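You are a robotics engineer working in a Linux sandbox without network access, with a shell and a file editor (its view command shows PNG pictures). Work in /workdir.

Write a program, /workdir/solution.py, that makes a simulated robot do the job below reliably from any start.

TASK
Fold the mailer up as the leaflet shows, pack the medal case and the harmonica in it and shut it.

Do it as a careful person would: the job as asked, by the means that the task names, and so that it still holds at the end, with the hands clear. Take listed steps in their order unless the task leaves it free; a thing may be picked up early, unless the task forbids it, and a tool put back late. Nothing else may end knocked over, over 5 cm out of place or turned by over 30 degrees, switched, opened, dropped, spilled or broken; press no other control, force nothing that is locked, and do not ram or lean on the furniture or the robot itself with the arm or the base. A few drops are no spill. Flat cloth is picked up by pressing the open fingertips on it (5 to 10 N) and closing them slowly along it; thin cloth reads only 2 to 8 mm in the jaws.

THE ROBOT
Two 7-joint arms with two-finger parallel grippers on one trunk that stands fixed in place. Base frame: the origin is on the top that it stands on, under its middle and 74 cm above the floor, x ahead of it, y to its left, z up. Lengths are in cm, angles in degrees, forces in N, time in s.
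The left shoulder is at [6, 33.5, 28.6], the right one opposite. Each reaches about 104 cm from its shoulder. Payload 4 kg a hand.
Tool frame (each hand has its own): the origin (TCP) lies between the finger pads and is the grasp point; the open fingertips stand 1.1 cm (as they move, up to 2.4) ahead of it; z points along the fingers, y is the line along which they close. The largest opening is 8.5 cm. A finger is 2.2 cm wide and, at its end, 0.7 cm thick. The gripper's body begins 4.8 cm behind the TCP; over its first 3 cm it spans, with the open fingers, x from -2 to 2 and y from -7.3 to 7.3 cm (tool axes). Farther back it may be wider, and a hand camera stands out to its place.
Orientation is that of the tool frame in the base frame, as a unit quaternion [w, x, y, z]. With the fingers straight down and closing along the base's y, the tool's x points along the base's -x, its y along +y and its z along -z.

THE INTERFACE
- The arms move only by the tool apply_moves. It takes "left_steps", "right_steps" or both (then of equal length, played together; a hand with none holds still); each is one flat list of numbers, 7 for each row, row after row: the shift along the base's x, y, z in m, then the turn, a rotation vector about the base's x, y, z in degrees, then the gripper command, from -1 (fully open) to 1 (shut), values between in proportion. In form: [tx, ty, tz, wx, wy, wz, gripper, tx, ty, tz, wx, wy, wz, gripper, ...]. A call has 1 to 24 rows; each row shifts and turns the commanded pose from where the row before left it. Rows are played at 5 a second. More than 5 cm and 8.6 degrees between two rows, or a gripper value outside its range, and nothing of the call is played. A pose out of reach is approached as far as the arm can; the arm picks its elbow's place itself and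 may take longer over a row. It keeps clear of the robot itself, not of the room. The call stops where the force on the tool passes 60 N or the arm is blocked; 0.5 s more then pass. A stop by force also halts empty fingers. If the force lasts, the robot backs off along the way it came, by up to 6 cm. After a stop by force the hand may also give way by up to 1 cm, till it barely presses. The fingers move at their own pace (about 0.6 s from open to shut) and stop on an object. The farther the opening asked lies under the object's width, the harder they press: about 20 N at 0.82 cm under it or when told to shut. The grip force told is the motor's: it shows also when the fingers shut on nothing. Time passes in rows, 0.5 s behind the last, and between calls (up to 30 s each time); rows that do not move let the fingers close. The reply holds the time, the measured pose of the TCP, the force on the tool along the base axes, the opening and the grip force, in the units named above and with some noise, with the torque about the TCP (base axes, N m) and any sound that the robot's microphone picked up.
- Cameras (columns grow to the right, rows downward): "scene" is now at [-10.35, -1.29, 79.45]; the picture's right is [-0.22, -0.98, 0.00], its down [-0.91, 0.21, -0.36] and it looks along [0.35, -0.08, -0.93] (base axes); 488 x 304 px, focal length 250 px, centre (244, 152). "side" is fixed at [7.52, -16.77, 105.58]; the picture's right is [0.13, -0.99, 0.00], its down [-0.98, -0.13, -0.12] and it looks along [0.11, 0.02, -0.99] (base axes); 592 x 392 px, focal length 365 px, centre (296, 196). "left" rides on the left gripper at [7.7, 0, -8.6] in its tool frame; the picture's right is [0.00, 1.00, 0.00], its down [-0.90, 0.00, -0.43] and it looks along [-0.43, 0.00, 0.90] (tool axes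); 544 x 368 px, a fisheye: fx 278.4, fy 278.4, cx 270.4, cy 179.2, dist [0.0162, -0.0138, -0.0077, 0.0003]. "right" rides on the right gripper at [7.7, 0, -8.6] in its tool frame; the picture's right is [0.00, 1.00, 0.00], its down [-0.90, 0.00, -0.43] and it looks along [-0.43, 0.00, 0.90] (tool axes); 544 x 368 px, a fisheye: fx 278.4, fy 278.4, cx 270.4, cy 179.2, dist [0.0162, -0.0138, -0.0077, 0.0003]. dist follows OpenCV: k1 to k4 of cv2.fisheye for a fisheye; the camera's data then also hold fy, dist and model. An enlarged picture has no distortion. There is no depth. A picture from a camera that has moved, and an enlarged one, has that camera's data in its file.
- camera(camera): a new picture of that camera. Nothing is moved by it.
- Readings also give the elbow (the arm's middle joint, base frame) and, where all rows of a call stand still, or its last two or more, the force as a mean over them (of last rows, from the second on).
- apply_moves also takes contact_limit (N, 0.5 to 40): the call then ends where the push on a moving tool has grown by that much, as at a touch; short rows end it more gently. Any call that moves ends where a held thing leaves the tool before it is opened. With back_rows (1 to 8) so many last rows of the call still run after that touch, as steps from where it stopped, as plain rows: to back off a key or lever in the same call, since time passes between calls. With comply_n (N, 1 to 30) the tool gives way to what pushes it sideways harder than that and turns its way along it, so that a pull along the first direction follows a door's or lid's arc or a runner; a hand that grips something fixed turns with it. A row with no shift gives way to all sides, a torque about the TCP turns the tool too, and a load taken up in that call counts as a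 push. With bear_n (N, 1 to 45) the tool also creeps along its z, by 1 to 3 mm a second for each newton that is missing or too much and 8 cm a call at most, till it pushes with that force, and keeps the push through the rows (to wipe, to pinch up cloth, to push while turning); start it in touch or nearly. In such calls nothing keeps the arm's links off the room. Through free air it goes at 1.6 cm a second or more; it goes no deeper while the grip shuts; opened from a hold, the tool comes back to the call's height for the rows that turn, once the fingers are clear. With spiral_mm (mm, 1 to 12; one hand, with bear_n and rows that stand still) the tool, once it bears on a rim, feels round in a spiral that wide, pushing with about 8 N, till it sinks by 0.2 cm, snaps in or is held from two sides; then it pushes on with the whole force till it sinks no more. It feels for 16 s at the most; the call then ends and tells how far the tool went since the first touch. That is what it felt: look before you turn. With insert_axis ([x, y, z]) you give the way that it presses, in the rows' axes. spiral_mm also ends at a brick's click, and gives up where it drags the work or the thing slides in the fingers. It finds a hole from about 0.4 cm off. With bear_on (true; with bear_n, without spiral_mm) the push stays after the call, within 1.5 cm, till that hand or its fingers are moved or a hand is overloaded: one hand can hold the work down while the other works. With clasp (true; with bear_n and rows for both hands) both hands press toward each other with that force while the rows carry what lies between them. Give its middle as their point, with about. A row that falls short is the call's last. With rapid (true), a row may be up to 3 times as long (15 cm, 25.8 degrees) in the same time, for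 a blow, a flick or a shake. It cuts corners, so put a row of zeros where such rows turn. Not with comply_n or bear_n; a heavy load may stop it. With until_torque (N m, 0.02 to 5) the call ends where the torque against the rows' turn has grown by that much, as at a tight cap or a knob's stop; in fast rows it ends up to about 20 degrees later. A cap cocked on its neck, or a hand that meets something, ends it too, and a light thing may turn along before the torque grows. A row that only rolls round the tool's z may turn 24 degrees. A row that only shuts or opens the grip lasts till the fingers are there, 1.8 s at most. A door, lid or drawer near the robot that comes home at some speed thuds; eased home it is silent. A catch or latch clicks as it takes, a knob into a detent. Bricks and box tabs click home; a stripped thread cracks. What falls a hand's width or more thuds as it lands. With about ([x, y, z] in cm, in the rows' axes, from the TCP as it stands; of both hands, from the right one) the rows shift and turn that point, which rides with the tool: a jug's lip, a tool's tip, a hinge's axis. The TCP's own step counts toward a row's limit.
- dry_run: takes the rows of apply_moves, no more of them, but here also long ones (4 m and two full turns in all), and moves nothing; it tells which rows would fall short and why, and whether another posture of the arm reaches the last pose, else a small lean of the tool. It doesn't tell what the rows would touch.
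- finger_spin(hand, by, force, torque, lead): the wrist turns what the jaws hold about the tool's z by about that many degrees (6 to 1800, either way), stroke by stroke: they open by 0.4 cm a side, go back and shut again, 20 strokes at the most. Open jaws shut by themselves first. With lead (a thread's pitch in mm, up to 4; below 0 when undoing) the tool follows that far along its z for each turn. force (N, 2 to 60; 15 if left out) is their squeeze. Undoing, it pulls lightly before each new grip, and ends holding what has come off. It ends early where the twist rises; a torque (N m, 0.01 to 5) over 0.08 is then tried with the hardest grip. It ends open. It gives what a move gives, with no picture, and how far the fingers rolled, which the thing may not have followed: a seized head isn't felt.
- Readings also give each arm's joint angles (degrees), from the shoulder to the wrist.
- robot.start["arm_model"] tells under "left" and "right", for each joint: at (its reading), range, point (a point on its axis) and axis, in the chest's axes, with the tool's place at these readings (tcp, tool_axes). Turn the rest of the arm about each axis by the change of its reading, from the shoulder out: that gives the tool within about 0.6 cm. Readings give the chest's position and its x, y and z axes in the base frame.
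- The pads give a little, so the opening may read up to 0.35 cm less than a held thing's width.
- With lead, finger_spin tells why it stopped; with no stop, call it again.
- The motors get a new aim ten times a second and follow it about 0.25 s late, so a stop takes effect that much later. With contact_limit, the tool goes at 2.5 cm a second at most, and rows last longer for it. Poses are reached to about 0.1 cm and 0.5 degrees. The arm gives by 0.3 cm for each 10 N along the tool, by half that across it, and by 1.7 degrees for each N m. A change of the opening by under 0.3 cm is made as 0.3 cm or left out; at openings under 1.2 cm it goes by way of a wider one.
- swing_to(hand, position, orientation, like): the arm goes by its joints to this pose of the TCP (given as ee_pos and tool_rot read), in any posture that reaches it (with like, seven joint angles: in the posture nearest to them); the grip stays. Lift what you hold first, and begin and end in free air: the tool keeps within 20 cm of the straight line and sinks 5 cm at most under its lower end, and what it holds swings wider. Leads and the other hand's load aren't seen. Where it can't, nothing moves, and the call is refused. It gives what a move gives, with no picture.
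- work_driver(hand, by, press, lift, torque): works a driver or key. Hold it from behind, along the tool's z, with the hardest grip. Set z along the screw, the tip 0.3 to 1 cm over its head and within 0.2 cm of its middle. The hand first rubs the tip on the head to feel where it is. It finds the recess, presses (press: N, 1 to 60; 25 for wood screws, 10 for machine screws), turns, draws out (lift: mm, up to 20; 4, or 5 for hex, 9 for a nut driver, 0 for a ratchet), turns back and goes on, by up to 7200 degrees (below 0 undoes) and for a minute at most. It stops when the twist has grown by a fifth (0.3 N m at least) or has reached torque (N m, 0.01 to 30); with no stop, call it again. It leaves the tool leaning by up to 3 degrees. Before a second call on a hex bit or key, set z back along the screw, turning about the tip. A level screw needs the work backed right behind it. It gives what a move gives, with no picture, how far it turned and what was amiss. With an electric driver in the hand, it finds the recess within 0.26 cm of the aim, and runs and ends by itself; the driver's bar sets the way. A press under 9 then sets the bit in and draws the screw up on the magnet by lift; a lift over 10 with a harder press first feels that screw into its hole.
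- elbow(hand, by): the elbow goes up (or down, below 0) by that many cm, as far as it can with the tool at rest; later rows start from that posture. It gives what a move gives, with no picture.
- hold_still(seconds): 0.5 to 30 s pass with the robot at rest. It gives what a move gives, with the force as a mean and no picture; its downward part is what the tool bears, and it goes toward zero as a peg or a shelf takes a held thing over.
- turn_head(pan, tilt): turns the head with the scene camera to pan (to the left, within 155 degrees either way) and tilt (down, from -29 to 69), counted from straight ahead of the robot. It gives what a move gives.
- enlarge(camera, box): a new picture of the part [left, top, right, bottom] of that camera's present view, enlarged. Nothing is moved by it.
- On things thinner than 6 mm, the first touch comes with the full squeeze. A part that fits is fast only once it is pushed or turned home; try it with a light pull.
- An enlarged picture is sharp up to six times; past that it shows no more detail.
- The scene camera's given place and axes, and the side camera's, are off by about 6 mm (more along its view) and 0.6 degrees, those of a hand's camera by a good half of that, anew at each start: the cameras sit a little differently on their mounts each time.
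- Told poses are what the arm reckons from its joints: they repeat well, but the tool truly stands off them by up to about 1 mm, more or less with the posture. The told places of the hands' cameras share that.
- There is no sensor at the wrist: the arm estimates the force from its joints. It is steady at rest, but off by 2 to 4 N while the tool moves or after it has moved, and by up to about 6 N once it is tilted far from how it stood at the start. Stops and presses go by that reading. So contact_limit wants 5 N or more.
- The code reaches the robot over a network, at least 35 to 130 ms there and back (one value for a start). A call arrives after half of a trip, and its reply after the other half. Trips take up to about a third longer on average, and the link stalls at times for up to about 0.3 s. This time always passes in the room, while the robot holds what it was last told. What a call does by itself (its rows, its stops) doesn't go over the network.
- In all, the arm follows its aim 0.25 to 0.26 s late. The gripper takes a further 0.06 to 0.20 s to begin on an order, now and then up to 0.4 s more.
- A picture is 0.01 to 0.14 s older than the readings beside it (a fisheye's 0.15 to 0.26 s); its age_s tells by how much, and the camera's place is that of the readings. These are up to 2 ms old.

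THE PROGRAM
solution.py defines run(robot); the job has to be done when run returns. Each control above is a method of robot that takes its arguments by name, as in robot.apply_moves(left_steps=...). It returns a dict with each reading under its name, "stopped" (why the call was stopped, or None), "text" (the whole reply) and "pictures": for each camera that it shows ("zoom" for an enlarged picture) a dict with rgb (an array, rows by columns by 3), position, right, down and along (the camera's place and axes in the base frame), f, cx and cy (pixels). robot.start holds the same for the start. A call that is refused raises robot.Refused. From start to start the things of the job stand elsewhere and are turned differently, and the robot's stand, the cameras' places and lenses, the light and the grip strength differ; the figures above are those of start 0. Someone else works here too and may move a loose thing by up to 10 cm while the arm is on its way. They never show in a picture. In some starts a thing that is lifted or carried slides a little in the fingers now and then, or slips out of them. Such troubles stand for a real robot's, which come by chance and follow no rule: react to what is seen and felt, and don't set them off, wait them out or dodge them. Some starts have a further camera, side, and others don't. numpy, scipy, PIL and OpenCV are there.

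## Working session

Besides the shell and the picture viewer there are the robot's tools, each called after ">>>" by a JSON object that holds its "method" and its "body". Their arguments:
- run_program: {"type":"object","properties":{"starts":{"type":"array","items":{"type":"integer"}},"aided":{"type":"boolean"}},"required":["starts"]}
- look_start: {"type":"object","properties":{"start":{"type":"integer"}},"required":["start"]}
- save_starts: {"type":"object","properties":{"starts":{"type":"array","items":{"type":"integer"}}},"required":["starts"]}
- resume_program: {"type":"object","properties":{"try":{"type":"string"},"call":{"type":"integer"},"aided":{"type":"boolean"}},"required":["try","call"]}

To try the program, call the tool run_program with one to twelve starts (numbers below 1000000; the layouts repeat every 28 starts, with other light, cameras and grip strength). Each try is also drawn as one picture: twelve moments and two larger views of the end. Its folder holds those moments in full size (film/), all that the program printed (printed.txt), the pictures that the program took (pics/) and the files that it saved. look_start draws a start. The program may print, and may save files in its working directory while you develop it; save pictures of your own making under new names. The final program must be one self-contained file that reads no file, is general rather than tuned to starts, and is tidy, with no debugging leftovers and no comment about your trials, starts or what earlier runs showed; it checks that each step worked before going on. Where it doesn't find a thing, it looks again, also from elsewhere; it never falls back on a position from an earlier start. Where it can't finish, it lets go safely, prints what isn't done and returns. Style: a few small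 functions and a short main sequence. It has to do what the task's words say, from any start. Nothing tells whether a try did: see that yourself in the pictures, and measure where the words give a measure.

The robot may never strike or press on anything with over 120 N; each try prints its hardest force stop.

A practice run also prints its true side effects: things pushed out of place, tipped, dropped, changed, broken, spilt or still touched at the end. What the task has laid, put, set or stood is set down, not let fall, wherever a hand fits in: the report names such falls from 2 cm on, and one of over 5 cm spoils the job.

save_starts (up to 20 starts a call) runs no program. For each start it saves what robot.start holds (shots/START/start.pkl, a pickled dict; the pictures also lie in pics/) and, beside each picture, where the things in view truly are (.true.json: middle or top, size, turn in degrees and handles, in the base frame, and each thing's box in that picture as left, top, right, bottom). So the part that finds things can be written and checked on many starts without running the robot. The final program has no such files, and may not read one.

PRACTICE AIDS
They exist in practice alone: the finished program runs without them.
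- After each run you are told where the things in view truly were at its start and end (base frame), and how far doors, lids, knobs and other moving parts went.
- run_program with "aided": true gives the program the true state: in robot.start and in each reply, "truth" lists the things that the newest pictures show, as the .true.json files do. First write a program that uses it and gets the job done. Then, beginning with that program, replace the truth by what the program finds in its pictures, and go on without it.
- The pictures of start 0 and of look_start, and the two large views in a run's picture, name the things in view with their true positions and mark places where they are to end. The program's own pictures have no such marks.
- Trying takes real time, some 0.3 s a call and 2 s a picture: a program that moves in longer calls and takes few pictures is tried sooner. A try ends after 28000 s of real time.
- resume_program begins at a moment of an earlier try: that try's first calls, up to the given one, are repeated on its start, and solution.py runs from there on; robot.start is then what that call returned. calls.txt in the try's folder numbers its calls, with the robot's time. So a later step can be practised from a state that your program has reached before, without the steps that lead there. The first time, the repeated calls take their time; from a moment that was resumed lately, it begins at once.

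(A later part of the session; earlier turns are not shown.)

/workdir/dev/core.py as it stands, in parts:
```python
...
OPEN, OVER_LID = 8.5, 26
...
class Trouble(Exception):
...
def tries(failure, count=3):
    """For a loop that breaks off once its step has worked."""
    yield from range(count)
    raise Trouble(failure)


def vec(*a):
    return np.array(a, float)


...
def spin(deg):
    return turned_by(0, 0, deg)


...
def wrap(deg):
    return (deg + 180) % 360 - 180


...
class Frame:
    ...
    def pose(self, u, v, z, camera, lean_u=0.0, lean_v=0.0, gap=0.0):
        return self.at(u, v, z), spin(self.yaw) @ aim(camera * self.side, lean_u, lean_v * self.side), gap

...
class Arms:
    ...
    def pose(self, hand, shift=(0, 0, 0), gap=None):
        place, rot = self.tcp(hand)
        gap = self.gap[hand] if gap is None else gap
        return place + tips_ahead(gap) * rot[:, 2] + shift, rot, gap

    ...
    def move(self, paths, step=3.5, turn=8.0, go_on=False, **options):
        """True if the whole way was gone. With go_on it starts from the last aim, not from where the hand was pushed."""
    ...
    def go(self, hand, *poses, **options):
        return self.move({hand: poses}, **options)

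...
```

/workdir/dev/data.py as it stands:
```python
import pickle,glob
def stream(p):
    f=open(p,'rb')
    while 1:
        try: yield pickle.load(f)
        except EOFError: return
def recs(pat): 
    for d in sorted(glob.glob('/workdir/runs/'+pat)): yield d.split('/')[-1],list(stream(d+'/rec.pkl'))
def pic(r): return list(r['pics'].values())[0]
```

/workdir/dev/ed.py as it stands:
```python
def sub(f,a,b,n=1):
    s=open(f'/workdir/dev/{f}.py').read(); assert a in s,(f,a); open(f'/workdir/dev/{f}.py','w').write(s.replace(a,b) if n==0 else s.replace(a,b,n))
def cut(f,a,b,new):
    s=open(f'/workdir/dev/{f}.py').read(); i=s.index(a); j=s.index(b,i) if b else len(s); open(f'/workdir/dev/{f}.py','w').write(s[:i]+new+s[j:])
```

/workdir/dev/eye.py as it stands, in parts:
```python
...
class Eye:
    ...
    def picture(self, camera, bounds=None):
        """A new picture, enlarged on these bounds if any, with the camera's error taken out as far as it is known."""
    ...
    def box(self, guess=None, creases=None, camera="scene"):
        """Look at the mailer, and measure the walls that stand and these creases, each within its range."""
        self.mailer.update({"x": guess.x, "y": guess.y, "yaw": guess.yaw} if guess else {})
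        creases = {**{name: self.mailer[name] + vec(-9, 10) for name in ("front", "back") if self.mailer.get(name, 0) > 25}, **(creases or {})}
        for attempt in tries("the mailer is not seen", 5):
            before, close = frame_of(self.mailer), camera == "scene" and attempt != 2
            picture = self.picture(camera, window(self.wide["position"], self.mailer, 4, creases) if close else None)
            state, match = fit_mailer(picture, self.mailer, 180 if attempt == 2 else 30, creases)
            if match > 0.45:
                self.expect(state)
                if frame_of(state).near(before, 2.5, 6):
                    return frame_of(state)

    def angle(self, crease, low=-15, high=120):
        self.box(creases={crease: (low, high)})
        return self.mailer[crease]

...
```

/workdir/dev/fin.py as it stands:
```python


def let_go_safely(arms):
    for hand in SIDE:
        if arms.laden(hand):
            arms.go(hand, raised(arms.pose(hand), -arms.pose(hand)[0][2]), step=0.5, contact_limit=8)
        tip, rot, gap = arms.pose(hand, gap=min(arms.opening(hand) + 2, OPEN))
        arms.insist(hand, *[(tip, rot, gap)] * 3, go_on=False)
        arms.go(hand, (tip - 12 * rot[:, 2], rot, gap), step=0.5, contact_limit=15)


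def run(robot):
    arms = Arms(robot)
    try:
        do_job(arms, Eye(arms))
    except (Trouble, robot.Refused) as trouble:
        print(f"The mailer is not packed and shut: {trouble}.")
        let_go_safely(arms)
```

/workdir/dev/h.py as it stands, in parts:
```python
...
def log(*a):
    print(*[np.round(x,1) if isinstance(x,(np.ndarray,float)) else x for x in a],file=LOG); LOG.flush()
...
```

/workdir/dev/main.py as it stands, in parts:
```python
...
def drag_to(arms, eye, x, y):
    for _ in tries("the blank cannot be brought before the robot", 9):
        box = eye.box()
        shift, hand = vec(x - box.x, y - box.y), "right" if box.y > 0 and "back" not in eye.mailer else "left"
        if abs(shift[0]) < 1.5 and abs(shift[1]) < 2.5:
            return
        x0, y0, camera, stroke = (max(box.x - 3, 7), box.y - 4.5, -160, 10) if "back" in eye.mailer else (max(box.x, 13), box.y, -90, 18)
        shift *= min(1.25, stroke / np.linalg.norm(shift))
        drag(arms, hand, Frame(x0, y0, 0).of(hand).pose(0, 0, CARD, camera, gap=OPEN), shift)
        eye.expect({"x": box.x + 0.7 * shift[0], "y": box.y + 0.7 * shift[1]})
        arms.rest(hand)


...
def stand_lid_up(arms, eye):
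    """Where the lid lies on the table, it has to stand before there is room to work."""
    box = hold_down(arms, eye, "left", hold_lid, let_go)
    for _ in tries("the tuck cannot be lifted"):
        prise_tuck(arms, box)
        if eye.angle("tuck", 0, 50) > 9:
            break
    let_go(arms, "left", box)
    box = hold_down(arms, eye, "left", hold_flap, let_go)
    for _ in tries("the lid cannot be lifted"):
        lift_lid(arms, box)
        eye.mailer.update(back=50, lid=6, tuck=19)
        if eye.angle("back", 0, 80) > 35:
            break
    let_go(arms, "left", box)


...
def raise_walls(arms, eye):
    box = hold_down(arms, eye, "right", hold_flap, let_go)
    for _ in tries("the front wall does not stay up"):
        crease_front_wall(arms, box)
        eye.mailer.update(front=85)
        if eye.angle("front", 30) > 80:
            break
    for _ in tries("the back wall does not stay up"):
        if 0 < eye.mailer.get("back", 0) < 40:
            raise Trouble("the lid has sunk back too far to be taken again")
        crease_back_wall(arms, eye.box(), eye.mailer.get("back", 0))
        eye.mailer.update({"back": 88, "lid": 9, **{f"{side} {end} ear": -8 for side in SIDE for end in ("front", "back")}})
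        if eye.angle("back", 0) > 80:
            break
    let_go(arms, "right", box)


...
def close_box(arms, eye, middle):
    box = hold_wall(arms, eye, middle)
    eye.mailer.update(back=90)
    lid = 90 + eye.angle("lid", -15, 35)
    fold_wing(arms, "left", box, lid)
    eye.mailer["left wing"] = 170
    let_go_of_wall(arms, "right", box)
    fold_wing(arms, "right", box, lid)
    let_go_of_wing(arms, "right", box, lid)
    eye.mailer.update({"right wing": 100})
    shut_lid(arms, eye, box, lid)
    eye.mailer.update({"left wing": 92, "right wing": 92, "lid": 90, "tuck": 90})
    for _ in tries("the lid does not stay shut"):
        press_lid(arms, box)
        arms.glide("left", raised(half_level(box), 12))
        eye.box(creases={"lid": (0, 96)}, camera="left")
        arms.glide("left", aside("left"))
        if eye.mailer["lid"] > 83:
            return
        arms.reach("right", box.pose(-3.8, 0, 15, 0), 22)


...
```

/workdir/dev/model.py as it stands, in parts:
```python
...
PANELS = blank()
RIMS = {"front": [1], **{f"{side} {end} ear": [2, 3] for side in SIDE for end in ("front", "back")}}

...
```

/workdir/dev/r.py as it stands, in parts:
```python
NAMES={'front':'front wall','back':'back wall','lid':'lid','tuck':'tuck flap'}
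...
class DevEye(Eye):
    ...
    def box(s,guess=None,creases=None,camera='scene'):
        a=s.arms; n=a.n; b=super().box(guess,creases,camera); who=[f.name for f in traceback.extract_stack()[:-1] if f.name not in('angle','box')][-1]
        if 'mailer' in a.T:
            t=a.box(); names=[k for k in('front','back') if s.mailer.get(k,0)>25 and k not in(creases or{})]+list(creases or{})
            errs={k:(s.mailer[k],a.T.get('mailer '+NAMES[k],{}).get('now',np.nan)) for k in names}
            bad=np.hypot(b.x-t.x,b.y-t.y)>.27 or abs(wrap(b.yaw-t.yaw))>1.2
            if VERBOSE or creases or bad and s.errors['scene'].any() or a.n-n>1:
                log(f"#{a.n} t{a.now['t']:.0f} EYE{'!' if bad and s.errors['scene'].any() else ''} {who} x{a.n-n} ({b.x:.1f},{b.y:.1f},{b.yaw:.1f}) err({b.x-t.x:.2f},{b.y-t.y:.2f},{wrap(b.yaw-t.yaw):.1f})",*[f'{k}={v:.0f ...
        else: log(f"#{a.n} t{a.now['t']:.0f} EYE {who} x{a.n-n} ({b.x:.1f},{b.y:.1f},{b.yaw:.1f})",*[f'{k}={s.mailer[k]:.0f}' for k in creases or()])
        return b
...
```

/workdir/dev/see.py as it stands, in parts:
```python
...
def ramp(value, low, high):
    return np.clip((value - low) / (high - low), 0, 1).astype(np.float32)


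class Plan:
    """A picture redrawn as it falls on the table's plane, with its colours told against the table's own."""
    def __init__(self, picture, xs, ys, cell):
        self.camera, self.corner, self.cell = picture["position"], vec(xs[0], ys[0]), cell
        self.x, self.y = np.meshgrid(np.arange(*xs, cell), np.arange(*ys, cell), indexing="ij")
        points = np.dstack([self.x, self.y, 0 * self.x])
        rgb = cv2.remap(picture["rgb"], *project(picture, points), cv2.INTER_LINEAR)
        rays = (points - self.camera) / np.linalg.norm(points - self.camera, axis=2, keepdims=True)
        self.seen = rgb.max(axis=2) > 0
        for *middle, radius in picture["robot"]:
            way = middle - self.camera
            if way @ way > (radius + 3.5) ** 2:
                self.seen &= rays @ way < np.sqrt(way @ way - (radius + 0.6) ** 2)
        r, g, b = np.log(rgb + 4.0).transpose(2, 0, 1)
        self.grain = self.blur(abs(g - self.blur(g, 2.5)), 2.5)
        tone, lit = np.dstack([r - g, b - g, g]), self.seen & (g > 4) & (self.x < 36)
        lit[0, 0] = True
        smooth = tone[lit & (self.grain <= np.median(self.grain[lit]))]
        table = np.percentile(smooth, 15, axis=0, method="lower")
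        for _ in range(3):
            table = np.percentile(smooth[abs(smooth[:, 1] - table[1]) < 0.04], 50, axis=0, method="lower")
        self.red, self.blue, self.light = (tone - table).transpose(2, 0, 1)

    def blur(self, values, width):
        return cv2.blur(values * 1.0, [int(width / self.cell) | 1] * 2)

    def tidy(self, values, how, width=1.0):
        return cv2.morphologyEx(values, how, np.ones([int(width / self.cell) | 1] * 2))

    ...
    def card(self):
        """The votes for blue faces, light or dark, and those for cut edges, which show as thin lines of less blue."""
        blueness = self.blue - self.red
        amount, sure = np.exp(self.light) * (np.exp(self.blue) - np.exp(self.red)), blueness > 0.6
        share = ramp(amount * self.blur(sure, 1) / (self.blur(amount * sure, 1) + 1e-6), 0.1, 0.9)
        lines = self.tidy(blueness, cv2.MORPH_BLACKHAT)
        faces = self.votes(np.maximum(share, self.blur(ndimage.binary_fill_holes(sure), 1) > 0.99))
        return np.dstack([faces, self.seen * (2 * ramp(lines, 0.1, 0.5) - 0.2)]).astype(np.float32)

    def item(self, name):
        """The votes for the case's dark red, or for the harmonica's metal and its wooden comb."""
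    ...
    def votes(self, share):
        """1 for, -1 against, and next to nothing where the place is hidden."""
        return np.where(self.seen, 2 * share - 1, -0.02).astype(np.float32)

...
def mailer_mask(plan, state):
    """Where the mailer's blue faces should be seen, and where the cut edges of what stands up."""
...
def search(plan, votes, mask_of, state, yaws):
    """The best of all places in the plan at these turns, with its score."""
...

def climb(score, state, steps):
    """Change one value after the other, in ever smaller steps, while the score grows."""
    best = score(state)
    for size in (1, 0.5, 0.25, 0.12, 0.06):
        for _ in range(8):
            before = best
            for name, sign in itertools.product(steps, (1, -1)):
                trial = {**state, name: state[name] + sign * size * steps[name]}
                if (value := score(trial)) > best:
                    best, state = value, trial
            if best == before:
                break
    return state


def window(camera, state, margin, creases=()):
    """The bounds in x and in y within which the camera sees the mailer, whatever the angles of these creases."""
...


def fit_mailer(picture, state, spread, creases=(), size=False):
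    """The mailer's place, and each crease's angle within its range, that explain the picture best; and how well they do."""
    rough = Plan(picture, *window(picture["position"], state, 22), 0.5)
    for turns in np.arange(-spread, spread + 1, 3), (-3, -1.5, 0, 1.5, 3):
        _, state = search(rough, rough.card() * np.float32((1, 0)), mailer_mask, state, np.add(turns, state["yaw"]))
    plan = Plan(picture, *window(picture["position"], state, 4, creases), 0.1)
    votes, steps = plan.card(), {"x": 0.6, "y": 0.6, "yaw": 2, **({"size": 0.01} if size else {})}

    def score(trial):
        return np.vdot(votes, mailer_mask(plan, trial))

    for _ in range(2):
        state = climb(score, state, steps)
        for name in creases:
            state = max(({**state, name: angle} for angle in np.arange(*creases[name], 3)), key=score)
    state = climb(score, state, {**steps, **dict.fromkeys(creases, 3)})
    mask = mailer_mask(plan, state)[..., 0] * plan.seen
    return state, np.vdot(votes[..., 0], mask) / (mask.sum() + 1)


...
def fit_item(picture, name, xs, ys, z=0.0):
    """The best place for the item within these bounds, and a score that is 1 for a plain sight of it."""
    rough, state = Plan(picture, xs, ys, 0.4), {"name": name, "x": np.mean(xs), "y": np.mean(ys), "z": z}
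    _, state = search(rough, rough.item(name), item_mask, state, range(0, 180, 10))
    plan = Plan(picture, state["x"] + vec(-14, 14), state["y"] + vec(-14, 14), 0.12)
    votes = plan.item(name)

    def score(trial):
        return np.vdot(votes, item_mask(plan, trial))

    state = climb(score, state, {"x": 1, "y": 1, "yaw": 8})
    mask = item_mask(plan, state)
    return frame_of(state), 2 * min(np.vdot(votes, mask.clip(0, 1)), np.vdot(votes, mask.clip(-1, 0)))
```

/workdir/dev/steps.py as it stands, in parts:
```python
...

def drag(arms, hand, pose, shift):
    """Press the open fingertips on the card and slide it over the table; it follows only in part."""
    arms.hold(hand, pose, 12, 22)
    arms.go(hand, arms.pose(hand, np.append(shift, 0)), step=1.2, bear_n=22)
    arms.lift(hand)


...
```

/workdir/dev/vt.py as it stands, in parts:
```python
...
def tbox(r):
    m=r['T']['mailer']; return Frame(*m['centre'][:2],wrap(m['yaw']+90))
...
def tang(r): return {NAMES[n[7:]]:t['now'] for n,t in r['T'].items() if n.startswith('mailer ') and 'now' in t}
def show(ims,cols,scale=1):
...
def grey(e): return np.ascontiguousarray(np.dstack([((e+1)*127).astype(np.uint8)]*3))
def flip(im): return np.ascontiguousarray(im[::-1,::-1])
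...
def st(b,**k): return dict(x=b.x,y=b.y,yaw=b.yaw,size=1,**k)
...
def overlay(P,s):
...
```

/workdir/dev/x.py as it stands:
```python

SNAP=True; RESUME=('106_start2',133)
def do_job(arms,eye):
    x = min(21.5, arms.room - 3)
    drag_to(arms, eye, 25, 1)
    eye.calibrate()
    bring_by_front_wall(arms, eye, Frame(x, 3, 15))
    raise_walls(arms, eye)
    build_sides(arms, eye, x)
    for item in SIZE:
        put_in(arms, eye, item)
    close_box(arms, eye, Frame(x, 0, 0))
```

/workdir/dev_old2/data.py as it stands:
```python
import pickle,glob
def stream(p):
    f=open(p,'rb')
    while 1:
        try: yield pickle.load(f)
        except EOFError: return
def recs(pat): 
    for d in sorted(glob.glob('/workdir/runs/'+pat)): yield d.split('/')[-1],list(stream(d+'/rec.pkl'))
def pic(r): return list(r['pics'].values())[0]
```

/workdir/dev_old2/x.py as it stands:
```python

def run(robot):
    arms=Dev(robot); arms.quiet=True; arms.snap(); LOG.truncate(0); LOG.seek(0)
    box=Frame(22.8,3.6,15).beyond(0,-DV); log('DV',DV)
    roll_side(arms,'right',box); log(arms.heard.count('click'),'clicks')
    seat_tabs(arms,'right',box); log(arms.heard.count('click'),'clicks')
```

```bash
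cd /workdir && dev/lg | cut -c1-260
```

```text
#149 t343 EYE drag_to x2 (13.5,-6.2,18.8) err(0.00,-0.17,-0.2) back=46/50
#162 t373 EYE drag_to x2 (21.5,-2.2,25.7) err(-0.09,-0.15,-0.3) back=44/48
#172 t402 EYE! drag_to x1 (25.7,0.3,27.7) err(-0.19,-0.21,-0.3) back=46/50
#173 t402 drag_to BW=50 LDW=-1 RFE=1 TF=19 box=(25.9,0.5,28.0,0) meda=(18.3,57.8,1.0,0.0,0) harm=(20.6,-46.7,1.0,-51.0,0)
CAL err(-0.20,0.04,-0.4) {'scene': [-0.15, -0.12, 1.04, 0.36], 'left': [-0.04, -0.5, -0.22, -0.02], 'right': [-0.08, -0.26, -0.08, -0.15]}
  ! stretch right 25.0
#213 t512 fw39 BW=51 FW=29 box=(26.1,0.6,29.0,0) rF[-9,-9,2]g4.2
#215 t514 fw17 FW=9
#217 t520 pinched FW=89 box=(26.0,0.5,28.0,0) rF[2,2,-1]g0.3
#222 t528 EYE bring_by_front_wall x1 (25.7,0.4,28.0) err(-0.21,0.05,-0.0) back=48/51 front=90/90
#229 t549 EYE bring_by_front_wall x1 (22.5,2.9,14.4) err(-0.06,0.05,0.4) back=48/51 front=46/46
#230 t549 bring_by_front_wall FW=46 LBE=-1 box=(22.6,2.8,14.0,0)
#242 t594 fw over FW=145 LFE=-19 RFE=-19 RIW=1 RWT=-1 box=(22.9,2.9,14.0,0) lF[-4,-1,12]g4.1
#244 t598 fw FW=86 LFE=-7 RFE=-7
#248 t604 EYE raise_walls x1 (22.7,2.9,13.6) err(-0.17,0.00,-0.4) back=48/51 front=86/86
#256 t640 bw over BW=147 LBE=-26 D=2 RBE=-26 TF=18 box=(22.8,2.9,14.0,0) lF[-3,-1,12]g0.0
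#259 t646 bw BW=87 RBE=-11
#263 t654 EYE raise_walls x1 (22.8,2.9,13.9) err(-0.03,-0.04,-0.1) front=86/86 back=82/87
#269 t668 raise_walls 
#282 t703 ear155 BW=76 LBE=-11 LWT=1 D=1 RBE=156
#287 t719 ear BW=87 RBE=93
#291 t730 EYE build_side x1 (22.7,2.9,13.8) err(-0.07,0.00,-0.2) front=86/86 back=82/87 right back ear=95/93
#297 t748 ear155 FW=76 D=0 RBE=92 RFE=161 RWT=0 box=(23.0,3.1,15.0,0)
#302 t765 ear FW=86 RFE=95
#306 t773 EYE build_side x1 (22.9,3.1,14.5) err(-0.11,-0.05,-0.5) front=86/86 back=81/87 right front ear=99/95
#313 t794 p1 RIW=44 RWT=4 box=(22.8,3.2,14.0,0) rF[2,-16,13]g4.3
#316 t800 p3 RIW=55 ROW=4 RWT=12 rF[0,-3,1]g4.0
#318 t802 p4 RIW=25 ROW=1 RWT=1
#322 t811 EYE build_side x1 (22.7,3.2,14.3) err(-0.06,0.00,0.3) front=86/86 back=81/87 right inner=29/25
#329 t831 up BW=86 RBE=93 RIW=61 ROW=90 RWT=13 harm=(16.7,-50.4,1.0,-37.0,0)
#336 t836 part RBE=95 RFE=96 RIW=48 ROW=91 RWT=66 rF[2,-1,5]g2.6
#343 t845 part RBE=90 RFE=90 RIW=52 ROW=89 RWT=91 rF[-1,-1,3]g1.8
#347 t850 part RBE=89 RFE=89 RIW=95 RWT=76 rF[-1,6,0]g1.8
#358 t864 pinched RBE=90 RFE=90 RIW=100 ROW=90 RWT=79
#359 t=869 r[24.7, -5.6, 8.7] F[0, -1, -1] g0.0 j40,21,-28,130,35,30,98 sw11 e18,-24,68 heard: click, click
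#360 t869 seated FW=88 RIW=98 RWT=81
#364 t877 build_side BW=88 box=(22.8,3.1,14.0,0)
#365 t877 EYE! build_sides x1 (22.4,3.1,13.4) err(-0.37,-0.01,-0.6) front=91/88 back=81/88
#371 t891 EYE! hold_down x1 (22.5,3.1,13.9) err(-0.30,0.02,-0.1) front=90/88 back=82/88
#381 t913 hold_wall RWT=83 box=(21.9,-3.1,-15.0,0) rF[1,-4,35]g0.9
#388 t934 ear155 LBE=163 RIW=92 RWT=89 box=(21.9,-3.0,-15.0,1)
#393 t952 ear BW=91 LBE=89 RIW=91 RWT=90 box=(21.8,-2.9,-14.0,0)
#397 t963 EYE build_side x1 (21.9,-2.9,-14.8) err(-0.03,0.14,0.2) front=88/88 back=86/91 left back ear=93/89
#403 t981 ear155 FW=89 LFE=167 RWT=89 box=(21.9,-3.0,-15.0,0)
#408 t998 ear FW=91 LFE=96 box=(21.9,-2.9,-15.0,0)
#412 t1006 EYE build_side x1 (21.9,-2.9,-14.5) err(-0.13,0.02,0.5) front=91/91 back=86/91 left front ear=99/96
#419 t1026 p1 LIW=40 LWT=8 box=(21.8,-3.3,-15.0,0) lF[2,12,9]g4.2
#422 t1033 p3 LIW=52 LOW=3 LWT=12 box=(21.8,-3.2,-15.0,0)
#424 t1035 p4 LIW=23 LOW=1 LWT=1
#428 t1044 EYE build_side x1 (21.9,-3.1,-14.0) err(-0.03,0.15,1.0) front=90/91 back=86/91 left inner=32/23
#435 t1064 up LBE=90 LIW=62 LOW=90 LWT=11 box=(21.9,-3.1,-15.0,0)
#442 t1071 part LBE=96 LIW=41 LWT=74 lF[-1,2,4]g2.5
#449 t1079 part LBE=92 LFE=92 LIW=62 LOW=88 LWT=84 lF[-2,-1,5]g1.8
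#453 t1084 part LBE=90 LFE=90 LIW=95 LOW=89 LWT=76 box=(21.9,-3.0,-15.0,0) lF[-2,-8,6]g1.8
#457 t=1088 l[23.7, 5.7, 1.2] F[-1, -5, 5] g1.0 j63,31,-2,136,46,11,85 sw2 e16,14,65 heard: click, click
#464 t1094 pinched LIW=99 LOW=90 LWT=80
#466 t1099 seated LIW=96 LWT=83
#470 t1109 build_side 
#481 t1128 build_sides BW=90 RIW=92 RWT=88 box=(22.0,0.1,-1.0,0)
#481 t1128 packing_grip 
#486 t1135 SEES left True meda (18.5,58.1,-0) err(0.16,0.32,-0.5) z1.0 tilt0
#498 t1155 SEES left True meda (22.1,0.1,0) err(-0.12,-0.05,1.0) z8.7 tilt5
#502 t1161 set down meda=(22.4,0.1,1.3,179.0,0)
#508 t1172 SEES scene True meda (22.3,0.2,-0) err(-0.07,0.11,0.5) z1.3 tilt0
#510 t1172 put_in 
#510 t1172 packing_grip 
#515 t1182 SEES right False harm (20.9,-47.2,129) err(4.16,3.15,-14.0) z1.0 tilt0
#520 t1189 SEES scene False harm (20.9,-47.2,129) err(4.16,3.15,-14.0) z1.0 tilt0
#535 t1220 FIND harm (16.7,-50.4,142) err(0.01,-0.04,-1.0) z1.0 tilt0
#537 t1220 packing_grip 
#542 t1228 SEES right True harm (17.5,-50.8,143) err(0.75,-0.44,-0.0) z1.0 tilt0
#554 t1249 SEES right True harm (20.5,-0.7,94) err(0.49,0.05,6.0) z8.2 tilt0
#558 t1254 set down FW=90 box=(21.9,0.1,-1.0,0) meda=(22.3,0.2,1.3,180.0,0) harm=(19.6,0.1,3.2,89.0,0)
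#564 t1264 SEES scene True harm (19.5,0.1,87) err(-0.10,0.03,-2.4) z3.2 tilt0
#566 t1264 put_in 
#577 t1288 hold_wall box=(21.7,0.1,0.0,0) meda=(22.1,0.1,1.3,-180.0,0) harm=(19.4,0.0,3.2,90.0,0) rF[0,-2,30]g0.9
#582 t1288 EYE! close_box x5 (25.5,4.2,94.4) err(3.84,4.10,94.4) front=40/90 back=91/90 lid=18/0
#590 t1326 hem LDW=57 D=-9 RIW=90 RWT=90 box=(22.4,-0.4,-4.0,0) meda=(22.9,-0.4,1.3,175.0,0) harm=(20.3,-0.3,3.2,85.0,0) lF[-3,2,3]g0.0
#592 t1327 opened LDW=51 box=(22.4,-0.4,-5.0,1) meda=(22.9,-0.5,1.4,175.0,1) harm=(20.3,-0.4,3.3,85.0,1)
#596 t1338 wing done BW=89 LDW=21 box=(21.8,0.0,0.0,0) meda=(22.3,0.0,1.3,179.0,0) harm=(19.7,-0.1,3.2,89.0,0) lF[-1,-3,0]g0.0
#604 t1356 hem LDW=121 box=(21.9,0.0,-1.0,0) meda=(22.4,-0.1,1.3,179.0,0) harm=(19.8,-0.2,3.2,88.0,0)
#606 t1358 opened LDW=127 D=-17 meda=(22.4,0.0,1.3,179.0,0)
#610 t1369 wing done LDW=69 D=-9 box=(21.8,0.1,0.0,0) meda=(22.3,0.1,1.3,179.0,0) harm=(19.7,-0.1,3.2,89.0,0)
#618 t1386 hem LDW=122 box=(21.8,0.2,0.0,0)
#620 t1388 opened LDW=130 D=-16 harm=(19.7,-0.1,3.2,88.0,0)
#624 t1399 wing done LDW=72 D=-9 box=(21.7,0.2,0.0,0) meda=(22.2,0.1,1.3,180.0,0) harm=(19.7,0.0,3.2,89.0,0)
Trouble: the left wing is not folded ['run', 'do_job', 'g', 'close_box', 'g', 'fold_wing', 'tries']
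```

```bash
cd /workdir && cat > /tmp/a.py <<'EOF'
exec(open('/workdir/dev/vt.py').read())
R=[r for r in stream('/workdir/runs/107_start2/rec.pkl')]
ims=[]
for n in (365,515,578):
    r=next(r for r in R if r['n']>=n and not isinstance(r['tag'],str)); cam,p=list(r['pics'].items())[0]; s=r['mailer']; t=tbox(r); print(r['n'],cam,r['tag'])
    ims.append(cv2.resize(p['rgb'][...,::-1],None,fx=450/p['rgb'].shape[0],fy=450/p['rgb'].shape[0]))
    if cam=='scene':
        s0={**s,**tang(r),**st(t)}
        P=Plan(p,*window(p['position'],s0,4),0.1); ims.append(overlay(P,s0))
        s2,m=fit_mailer(p,s,30,{'lid':(-15,35),'front':(80,100),'back':(80,100)}); print(m,{k:round(float(s2[k]),1) for k in('x','y','yaw','front','back','lid')})
    else:
        P=Plan(p,(5,37),(-63,-31),.1); ims.append(flip(grey(P.item('harmonica')[...,0]))); print(fit_item(p,'harmonica',(5,37),(-63,-31)))
show(ims,2,.8)
EOF
python /tmp/a.py
```

```text
365 scene ['g', 'build_sides', 'box', 'box']
0.9096868 {'x': 22.5, 'y': 3.1, 'yaw': 13.5, 'front': 90.3, 'back': 80.2, 'lid': 10.9}
515 right ['put_in', 'pick_up', 'sees', 'sees']
(<__main__.Frame object at 0x7f63cd9b0360>, np.float32(0.048736885))
578 scene ['close_box', 'angle', 'box', 'box']
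0.5377902 {'x': 27.7, 'y': 3.4, 'yaw': -26.5, 'front': 100.0, 'back': 93.9, 'lid': 4.7}
```

View /workdir/v/a.png

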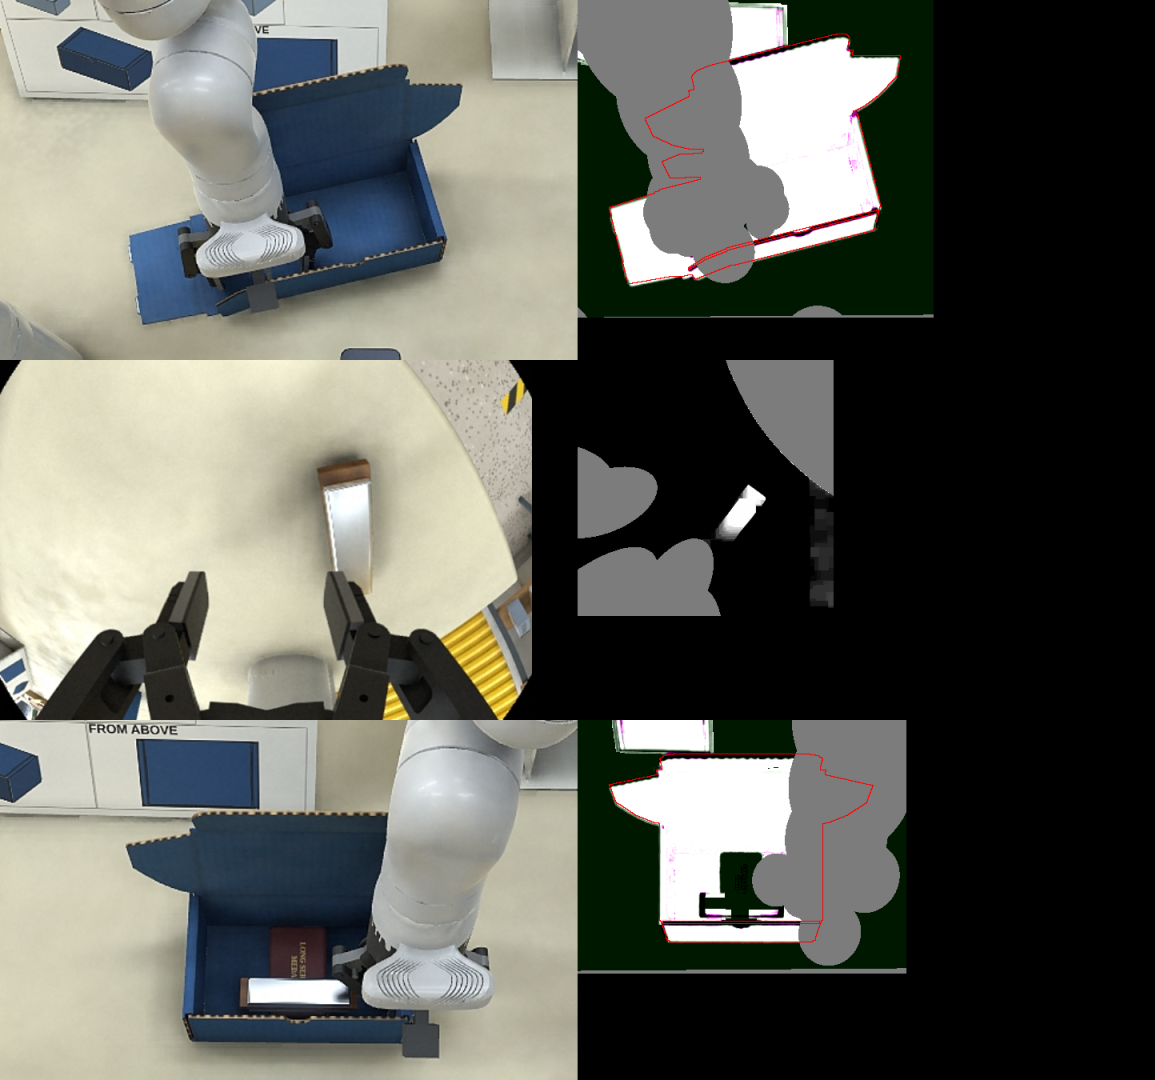

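```bash
cd /workdir && python - <<'EOF'
exec(open('dev/ed.py').read())
cut('see','        share = ramp(amount','        return np.dstack([faces','''        share = ramp(amount * self.blur(sure, 1) / (self.blur(amount * sure, 1) + 1e-6), 0.1, 0.9)
        lines, solid = self.tidy(blueness, cv2.MORPH_BLACKHAT), self.tidy(sure * 1.0, cv2.MORPH_CLOSE) > 0
        self.seen &= solid | ~ndimage.binary_fill_holes(solid | ~self.seen)
        faces = self.votes(np.maximum(share, self.blur(sure, 1) > 0.99))
''')
sub('see','''"""The votes for blue faces, light or dark, and those for cut edges, which show as thin lines of less blue."""''','''"""The votes for blue faces and for cut edges, which show as thin lines; what the faces enclose counts as hidden."""''')
sub('model','RIMS = {"front": [1],','RIMS = {"front": [1], "tuck": [3],')
EOF
cat > /tmp/a.py <<'EOF'
exec(open('/workdir/dev/vt.py').read())
for run in sys.argv[1:]:
  last=0
  for r in stream(f'/workdir/runs/{run}/rec.pkl'):
    if r['tag'][-1]!='box' or r['n']<95 or r['n']-last<3: continue
    last=r['n']
    cam,p=list(r['pics'].items())[0]; s=r['mailer']; t=tbox(r); A=tang(r)
    cre={k:s[k]+vec(-9,10) for k in('front','back') if s.get(k,0)>25}
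    if cam=='left': cre['lid']=(0,96)
    elif s.get('back',0)>70: cre['lid']=(-15,35)
    for k in A:
        if 'ear' in k and A[k]>60 and s.get(k,0)<30: cre[k]=(-15,120)
    s2,m=fit_mailer(p,s,30,cre)
    print(r['n'],r['tag'][0],f"{m:.2f} err({s2['x']-t.x:.2f},{s2['y']-t.y:.2f},{wrap(s2['yaw']-t.yaw):.1f})",*[f'{k}={s2[k]:.0f}/{A[k]:.0f}' for k in cre])
    if cam=='left': break
EOF
python /tmp/a.py 107_start2 > /tmp/o1 & python /tmp/a.py 099_start19 >/tmp/o2; wait; paste -d'\n' /dev/null /tmp/o1 | grep . | awk 'NR%2==0||NR>26'; echo; awk 'NR%2==0||NR>20' /tmp/o2
```

```text
148 g 0.98 err(-0.03,-0.14,-0.3) back=46/50
172 g 0.98 err(-0.19,-0.17,-0.4) back=46/50
208 bring_by_front_wall 0.96 err(-0.20,0.04,-0.4) back=47/50
229 g 0.97 err(-0.06,0.05,0.3) front=46/46 back=48/51
248 raise_walls 0.96 err(-0.06,-0.04,-0.1) front=85/86 back=48/51
270 build_sides 0.92 err(-0.07,0.04,-0.2) front=86/86 back=82/87 lid=9/2
291 build_side 0.92 err(-0.03,0.00,-0.1) front=85/86 back=82/87 lid=8/1 right back ear=95/93
322 build_side 0.92 err(0.01,-0.04,0.4) front=86/86 back=81/87 lid=9/0
371 hold_wall 0.91 err(-0.37,-0.01,-0.4) front=90/88 back=81/88 lid=9/0
380 g 0.91 err(-0.12,0.22,-0.4) front=89/88 back=82/88 lid=9/0
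397 build_side 0.91 err(0.02,0.19,0.4) front=88/88 back=86/91 lid=8/0 left back ear=95/89
428 build_side 0.91 err(0.04,0.17,0.7) front=89/91 back=86/91 lid=9/0
480 g 0.93 err(-0.19,0.05,0.0) front=91/91 back=85/90 lid=8/0
491 put_in 0.93 err(-0.07,0.05,0.1) front=91/91 back=84/90 lid=9/0
507 g 0.92 err(-0.07,0.05,0.1) front=91/91 back=84/90 lid=9/0
519 g 0.93 err(-0.07,0.05,0.1) front=91/91 back=84/90 lid=9/0
536 g 0.92 err(-0.07,0.05,0.1) front=91/91 back=84/90 lid=9/0
547 put_in 0.92 err(-0.07,0.05,0.1) front=91/91 back=84/90 lid=9/0
563 g 0.92 err(-0.09,0.09,0.4) front=90/90 back=84/90 lid=9/0
567 hold_wall 0.92 err(-0.09,0.09,0.2) front=90/90 back=84/90 lid=9/0
573 hold_wall 0.62 err(2.93,4.56,-29.0) front=103/90 back=84/90 lid=7/0
576 g 0.62 err(3.08,4.65,-31.9) front=102/90 back=85/90 lid=6/0
579 close_box 0.55 err(5.67,2.53,-23.0) front=123/90 back=92/90 lid=8/0
582 close_box 0.87 err(3.87,4.14,94.7) front=38/90 back=91/90 lid=18/0

105 raise_walls 0.98 err(-0.01,0.01,-0.1) front=47/47
128 raise_walls 0.93 err(0.14,0.11,0.8) front=84/86 back=91/88 lid=9/12
140 build_sides 0.93 err(0.06,0.00,0.9) front=85/86 back=89/87 lid=9/11
166 build_side 0.93 err(0.10,0.06,0.5) front=86/87 back=87/87 lid=9/8 right front ear=96/92
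216 g 0.93 err(0.09,0.04,0.8) front=88/88 back=87/88 lid=10/8
228 hold_wall 0.93 err(0.04,0.07,-0.4) front=88/88 back=88/88 lid=9/8
234 g 0.93 err(0.34,0.12,1.2) front=86/88 back=88/88 lid=9/7
259 build_side 0.93 err(0.11,0.14,0.6) front=89/91 back=87/89 lid=9/6 left front ear=97/94
310 g 0.93 err(0.14,0.14,0.8) front=90/91 back=87/89 lid=9/6
345 g 0.94 err(0.07,0.03,0.7) front=91/91 back=89/89 lid=9/8
348 g 0.94 err(0.07,0.03,0.7) front=90/91 back=89/89 lid=9/8
373 g 0.95 err(0.29,0.03,0.7) front=89/91 back=89/89 lid=9/7
376 hold_wall 0.95 err(0.29,0.06,0.5) front=89/91 back=89/89 lid=9/7
382 hold_wall 0.94 err(0.29,0.18,-0.0) front=89/91 back=89/89 lid=9/7
385 g 0.94 err(0.19,0.17,0.0) front=90/91 back=89/89 lid=9/7
437 g 0.86 err(0.09,1.04,0.1) front=91/89 back=91/91 lid=98/92
```

```bash
cd /workdir && cat > /tmp/a.py <<'EOF'
exec(open('/workdir/dev/vt.py').read())
R=[r for r in stream('/workdir/runs/107_start2/rec.pkl')]
ims=[]
for n in (573,):
    r=next(r for r in R if r['n']>=n and not isinstance(r['tag'],str)); cam,p=list(r['pics'].items())[0]; s=r['mailer']; t=tbox(r); print(r['n'],cam,r['tag'],{k:round(float(v),1) for k,v in s.items()})
    P=Plan(p,*window(p['position'],s,22),0.5); ims.append(cv2.resize(overlay(P,s),None,fx=4,fy=4,interpolation=0))
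    v=P.card()*np.float32((1,0))
    for y in (-27,-10,0,10): print(y,search(P,v,mailer_mask,s,[y]).__repr__()[:90])
    ims.append(cv2.resize(p['rgb'][...,::-1],None,fx=450/p['rgb'].shape[0],fy=450/p['rgb'].shape[0]))
show(ims,2,1)
EOF
python /tmp/a.py
```

```text
573 scene ['hold_wall', 'hold_down', 'box', 'box'] {'x': 21.8, 'y': 0.2, 'yaw': -0.8, 'size': 1.0, 'tuck': 19.0, 'back': 84.4, 'lid': 9.0, 'front': 90.7, 'left front ear': 99.4, 'left back ear': 93.2, 'right front ear': 99.4, 'right back ear': 95.4, 'right inner': 90.0, 'right outer': 90.0, 'right top': 90.0, 'left inner': 90.0, 'left outer': 90.0, 'left top': 90.0}
-27 (1182.6185302734375, {'x': 27.778, 'y': 6.686, 'yaw': -27, 'size': 1.0, 'tuck': 19, 'back'
-10 (1169.8189697265625, {'x': 28.778, 'y': 4.686, 'yaw': -10, 'size': 1.0, 'tuck': 19, 'back'
0 (1171.4068603515625, {'x': 30.278, 'y': 4.686, 'yaw': 0, 'size': 1.0, 'tuck': 19, 'back': 
10 (1151.9749755859375, {'x': 30.778, 'y': 4.686, 'yaw': 10, 'size': 1.0, 'tuck': 19, 'back':
```

View /workdir/v/a.png

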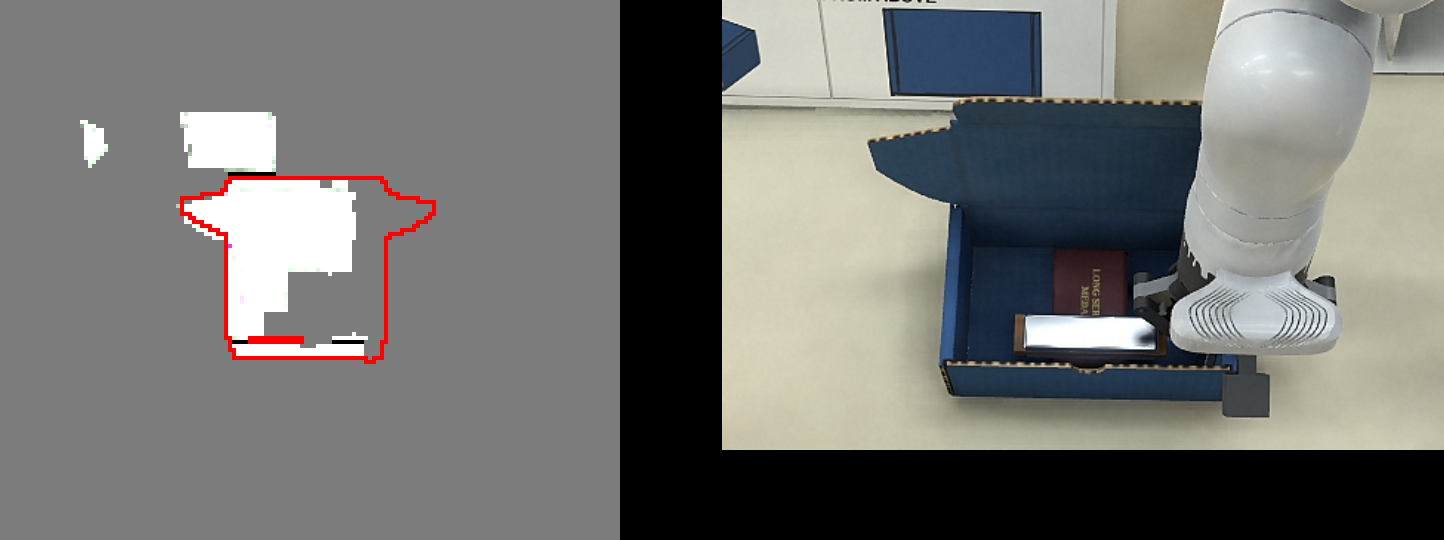

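```bash
cd /workdir && python - <<'EOF'
exec(open('dev/ed.py').read())
cut('see','        self.seen = rgb.max','        r, g, b =','''        self.hidden = np.zeros(self.x.shape, bool)
        for *middle, radius in picture["robot"]:
            way = middle - self.camera
            if way @ way > (radius + 3.5) ** 2:
                self.hidden |= rays @ way > np.sqrt(way @ way - (radius + 0.6) ** 2)
        self.seen = rgb.any(axis=2) & ~self.hidden
''')
sub('see','binary_fill_holes(solid | ~self.seen)','binary_fill_holes(solid | self.hidden)')
EOF
cat > /tmp/a.py <<'EOF'
exec(open('/workdir/dev/vt.py').read())
for run in sys.argv[1:]:
  last=0
  for r in stream(f'/workdir/runs/{run}/rec.pkl'):
    if r['tag'][-1]!='box' or r['n']<95 or r['n']-last<3: continue
    last=r['n']
    cam,p=list(r['pics'].items())[0]; s=dict(r['mailer']); t=tbox(r); A=tang(r)
    if abs(s['yaw']-t.yaw)>20: s.update(st(t),front=90)
    if s.get('back',0)>70 and run[:3]=='107': s.update(back=88,lid=1)
    cre={k:s[k]+vec(-9,10) for k in('front','back') if s.get(k,0)>25}
    if cam=='left': cre['lid']=(0,96)
    elif r['tag'][0]=='close_box': cre['lid']=(-15,35); s['back']=90
    for k in A:
        if 'ear' in k and A[k]>60 and s.get(k,0)<30: cre[k]=(-15,120)
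    s2,m=fit_mailer(p,s,30,cre)
    print(r['n'],r['tag'][0],f"{m:.2f} err({s2['x']-t.x:.2f},{s2['y']-t.y:.2f},{wrap(s2['yaw']-t.yaw):.1f})",*[f'{k}={s2[k]:.0f}/{A[k]:.0f}' for k in cre])
    if cam=='left': break
EOF
python /tmp/a.py 107_start2 > /tmp/o1 & python /tmp/a.py 099_start19 >/tmp/o2; wait; cat /tmp/o1 | awk 'NR%4==0||NR>33'; echo; awk 'NR>22' /tmp/o2
```

```text
172 g 0.98 err(-0.19,-0.17,-0.4) back=46/50
229 g 0.97 err(-0.06,0.05,0.3) front=46/46 back=48/51
270 build_sides 0.94 err(-0.03,0.04,-0.2) front=86/86 back=88/87
322 build_side 0.93 err(0.01,0.00,0.4) front=85/86 back=87/87
380 g 0.93 err(-0.12,0.15,-0.4) front=89/88 back=88/88
428 build_side 0.91 err(-0.05,0.20,-0.0) front=90/91 back=91/91
507 g 0.95 err(0.07,0.05,0.0) front=90/91 back=91/90
563 g 0.89 err(-0.60,0.09,0.3) front=95/90 back=89/90
573 hold_wall 0.93 err(0.11,0.04,0.6) front=89/90 back=91/90
576 g 0.84 err(-0.89,0.05,-0.8) front=98/90 back=88/90
579 close_box 0.92 err(-0.04,0.04,0.0) front=90/90 back=91/90 lid=0/0
582 close_box 0.92 err(-0.04,0.07,0.0) front=90/90 back=91/90 lid=0/0

376 hold_wall 0.95 err(0.29,0.06,0.5) front=89/91 back=89/89
382 hold_wall 0.94 err(0.29,0.18,-0.0) front=89/91 back=89/89
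385 g 0.94 err(0.21,0.15,0.0) front=89/91 back=89/89
437 g 0.86 err(0.09,1.04,0.1) front=91/89 back=91/91 lid=98/92
```

```bash
cd /workdir && python - <<'EOF'
exec(open('dev/ed.py').read())
sub('see','''def climb(score, state, steps):
    """Change one value after the other, in ever smaller steps, while the score grows."""''','''def climb(score, state, moves):
    """Try one change after the other, in ever smaller steps, while the score grows."""''')
sub('see','''            for name, sign in itertools.product(steps, (1, -1)):
                trial = {**state, name: state[name] + sign * size * steps[name]}''','''            for move, sign in itertools.product(moves, (1, -1)):
                trial = {**state, **{name: state[name] + sign * size * by for name, by in move.items()}}''')
cut('see','    votes, steps = plan.card()','    mask = mailer_mask(plan, state)[..., 0] * plan.seen','''    votes, moves = plan.card(), [{"x": 0.6}, {"y": 0.6}, {"yaw": 2}] + [{"size": 0.01}] * size
    tied = [{"x": 0.6, "front": -5.5, "back": 1.6}, {"back": 3, "lid": -4.2}]

    def score(trial):
        return np.vdot(votes, mailer_mask(plan, trial))

    for _ in range(2):
        state = climb(score, state, moves)
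        for name in creases:
            state = max(({**state, name: angle} for angle in np.arange(*creases[name], 3)), key=score)
    state = climb(score, state, moves + [{name: 3} for name in creases] + [move for move in tied if {*move} <= {*creases, "x"}])
''')
sub('see','climb(score, state, {"x": 1, "y": 1, "yaw": 8})','climb(score, state, [{"x": 1}, {"y": 1}, {"yaw": 8}])')
EOF
cat > /tmp/a.py <<'EOF'
exec(open('/workdir/dev/vt.py').read())
for run in sys.argv[1:]:
  last=0
  for r in stream(f'/workdir/runs/{run}/rec.pkl'):
    if r['tag'][-1]!='box' or r['n']<120 or r['n']-last<3: continue
    last=r['n']
    cam,p=list(r['pics'].items())[0]; s=dict(r['mailer']); t=tbox(r); A=tang(r)
    if abs(s['yaw']-t.yaw)>20: s.update(st(t),front=90)
    if s.get('back',0)<70: continue
    cre={k:s[k]+vec(-9,10) for k in('front','back') if s.get(k,0)>25}
    if cam=='left': cre['lid']=(0,96)
    else: cre['lid']=s['lid']+vec(-9,10)
    for k in A:
        if 'ear' in k and A[k]>60 and s.get(k,0)<30: cre[k]=(-15,120)
    s2,m=fit_mailer(p,s,30,cre)
    print(r['n'],r['tag'][0],f"{m:.2f} err({s2['x']-t.x:.2f},{s2['y']-t.y:.2f},{wrap(s2['yaw']-t.yaw):.1f})",*[f'{k}={s2[k]:.0f}/{A[k]:.0f}' for k in cre])
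    if cam=='left': break
EOF
python /tmp/a.py 107_start2 > /tmp/o1 & python /tmp/a.py 099_start19 >/tmp/o2; wait; cat /tmp/o1 | awk 'NR%3==1||NR>24'; echo; awk 'NR%3==1||NR>20' /tmp/o2
```

```text
263 raise_walls 0.94 err(-0.00,0.04,-0.1) front=86/86 back=88/87 lid=2/2
291 build_side 0.93 err(-0.03,0.04,-0.1) front=85/86 back=88/87 lid=0/1 right back ear=95/93
365 g 0.93 err(-0.04,0.06,0.4) front=88/88 back=90/88 lid=-2/0
380 g 0.93 err(0.06,0.15,0.0) front=87/88 back=89/88 lid=1/0
412 build_side 0.92 err(-0.06,0.02,0.4) front=90/91 back=92/91 lid=1/0 left front ear=100/96
480 g 0.95 err(0.07,0.05,0.0) front=89/91 back=92/90 lid=-1/0
519 g 0.95 err(0.11,0.05,0.0) front=89/91 back=93/90 lid=-2/0
563 g 0.94 err(-0.01,0.09,0.5) front=90/90 back=92/90 lid=-1/0
576 g 0.93 err(-0.01,0.05,-0.1) front=89/90 back=92/90 lid=-1/0
579 close_box 0.92 err(0.04,0.05,0.1) front=90/90 back=91/90 lid=-0/0
582 close_box 0.93 err(0.03,0.06,-0.1) front=90/90 back=92/90 lid=-1/0

128 raise_walls 0.93 err(0.07,0.07,0.8) front=85/86 back=89/88 lid=12/12
153 build_side 0.93 err(0.06,0.02,0.6) front=85/86 back=87/88 lid=9/8 right back ear=97/94
216 g 0.93 err(0.13,0.07,1.0) front=87/88 back=89/88 lid=8/8
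231 g 0.93 err(0.18,0.13,0.6) front=87/88 back=89/88 lid=8/8
259 build_side 0.93 err(0.10,0.11,0.7) front=90/91 back=88/89 lid=8/6 left front ear=97/94
318 g 0.94 err(0.19,0.03,0.7) front=88/91 back=90/89 lid=8/8
373 g 0.94 err(0.22,0.03,1.0) front=90/91 back=90/89 lid=8/7
382 hold_wall 0.94 err(0.29,0.18,-0.0) front=89/91 back=90/89 lid=8/7
385 g 0.94 err(0.18,0.15,0.0) front=89/91 back=89/89 lid=10/7
437 g 0.86 err(0.09,1.04,0.1) front=91/89 back=91/91 lid=98/92
```

```bash
cd /workdir && python - <<'EOF'
exec(open('dev/ed.py').read())
sub('eye','''for name in ("front", "back") if self.mailer.get(name, 0) > 25}''','''for name in ("front", "back", "lid") if name in self.mailer}''')
sub('eye','''measure the walls that stand and these creases''','''measure the walls and the lid that stand and these creases''')
sub('main','''    eye.mailer.update(back=90)
    lid = 90 + eye.angle("lid", -15, 35)
''','''    lid = eye.mailer["back"] + eye.mailer["lid"]
''')
sub('main','"lid": 9,','"lid": 5,')
sub('main','back=50, lid=6, tuck=19','back=50, lid=3, tuck=19')
sub('steps','''def drag(arms, hand, pose, shift):''','''def drag(arms, hand, pose, shift, turn):''')
sub('steps','''    arms.go(hand, arms.pose(hand, np.append(shift, 0)), step=1.2, bear_n=22)''','''    tip, rot, gap = arms.pose(hand, np.append(shift, 0))
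    arms.go(hand, (tip, spin(turn) @ rot, gap), step=1.2, bear_n=22)''')
sub('main','''camera, gap=OPEN), shift)''','''camera, gap=OPEN), shift, turn)''')
sub('main','''        shift *= min(1.25''','''        turn = np.clip(5 - box.yaw, -12, 12) if "back" in eye.mailer else 0
        shift *= min(1.25''')
sub('main','drag_to(arms, eye, 25, 1)','drag_to(arms, eye, 25, 3)')
sub('r','''names=[k for k in('front','back') if s.mailer.get(k,0)>25 and k not in(creases or{})]+list(creases or{})''','''names=[k for k in('front','back','lid') if k in s.mailer and k not in(creases or{}) and abs(s.mailer[k]-a.T.get('mailer '+NAMES[k],{}).get('now',0))>3.5]+list(creases or{})''')
sub('r','''            if VERBOSE or creases''','''            if VERBOSE or who=='drag_to' or creases''')
sub('r',"who=[f.name for f in traceback.extract_stack()[:-1] if f.name not in('angle','box')][-1]","who=[f.name for f in traceback.extract_stack()[:-1] if f.name not in('angle','box','g')][-1]")
sub('r',"def run(robot):","def tries(failure,count=3):\n    for i in range(count):\n        if i and 'brought before' not in failure and 'not seen' not in failure: log('  ! RETRY',failure)\n        yield i\n    raise Trouble(failure)\ndef run(robot):")
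EOF
cat > dev/sm <<'EOF'
#!/bin/sh
# anomalies of last N runs
for d in $(ls -d /workdir/runs/* | sort -V | tail -${1:-1}); do echo "== $(basename $d)"; grep -E "OOR|ABORT|stopped in row [0-9]+ \([a-z]* hand\): the|force|!|blocked|thud|Trouble|DONE|False|FIND.*z[2-9]|close_box|CAL| sw" $d/log.txt | grep -vE "heard: click|touch's line|EYE close_box" | sed 's/the force on the tool passed its limit/FORCE/; s/(the readings are from after the stop)//; s/{.scene.*//' | cut -c1-${2:-200}; done
EOF
chmod +x dev/sm; echo > dev/x.py; dev/mk model see eye items steps lid main r x
```

```text
(no output)
```

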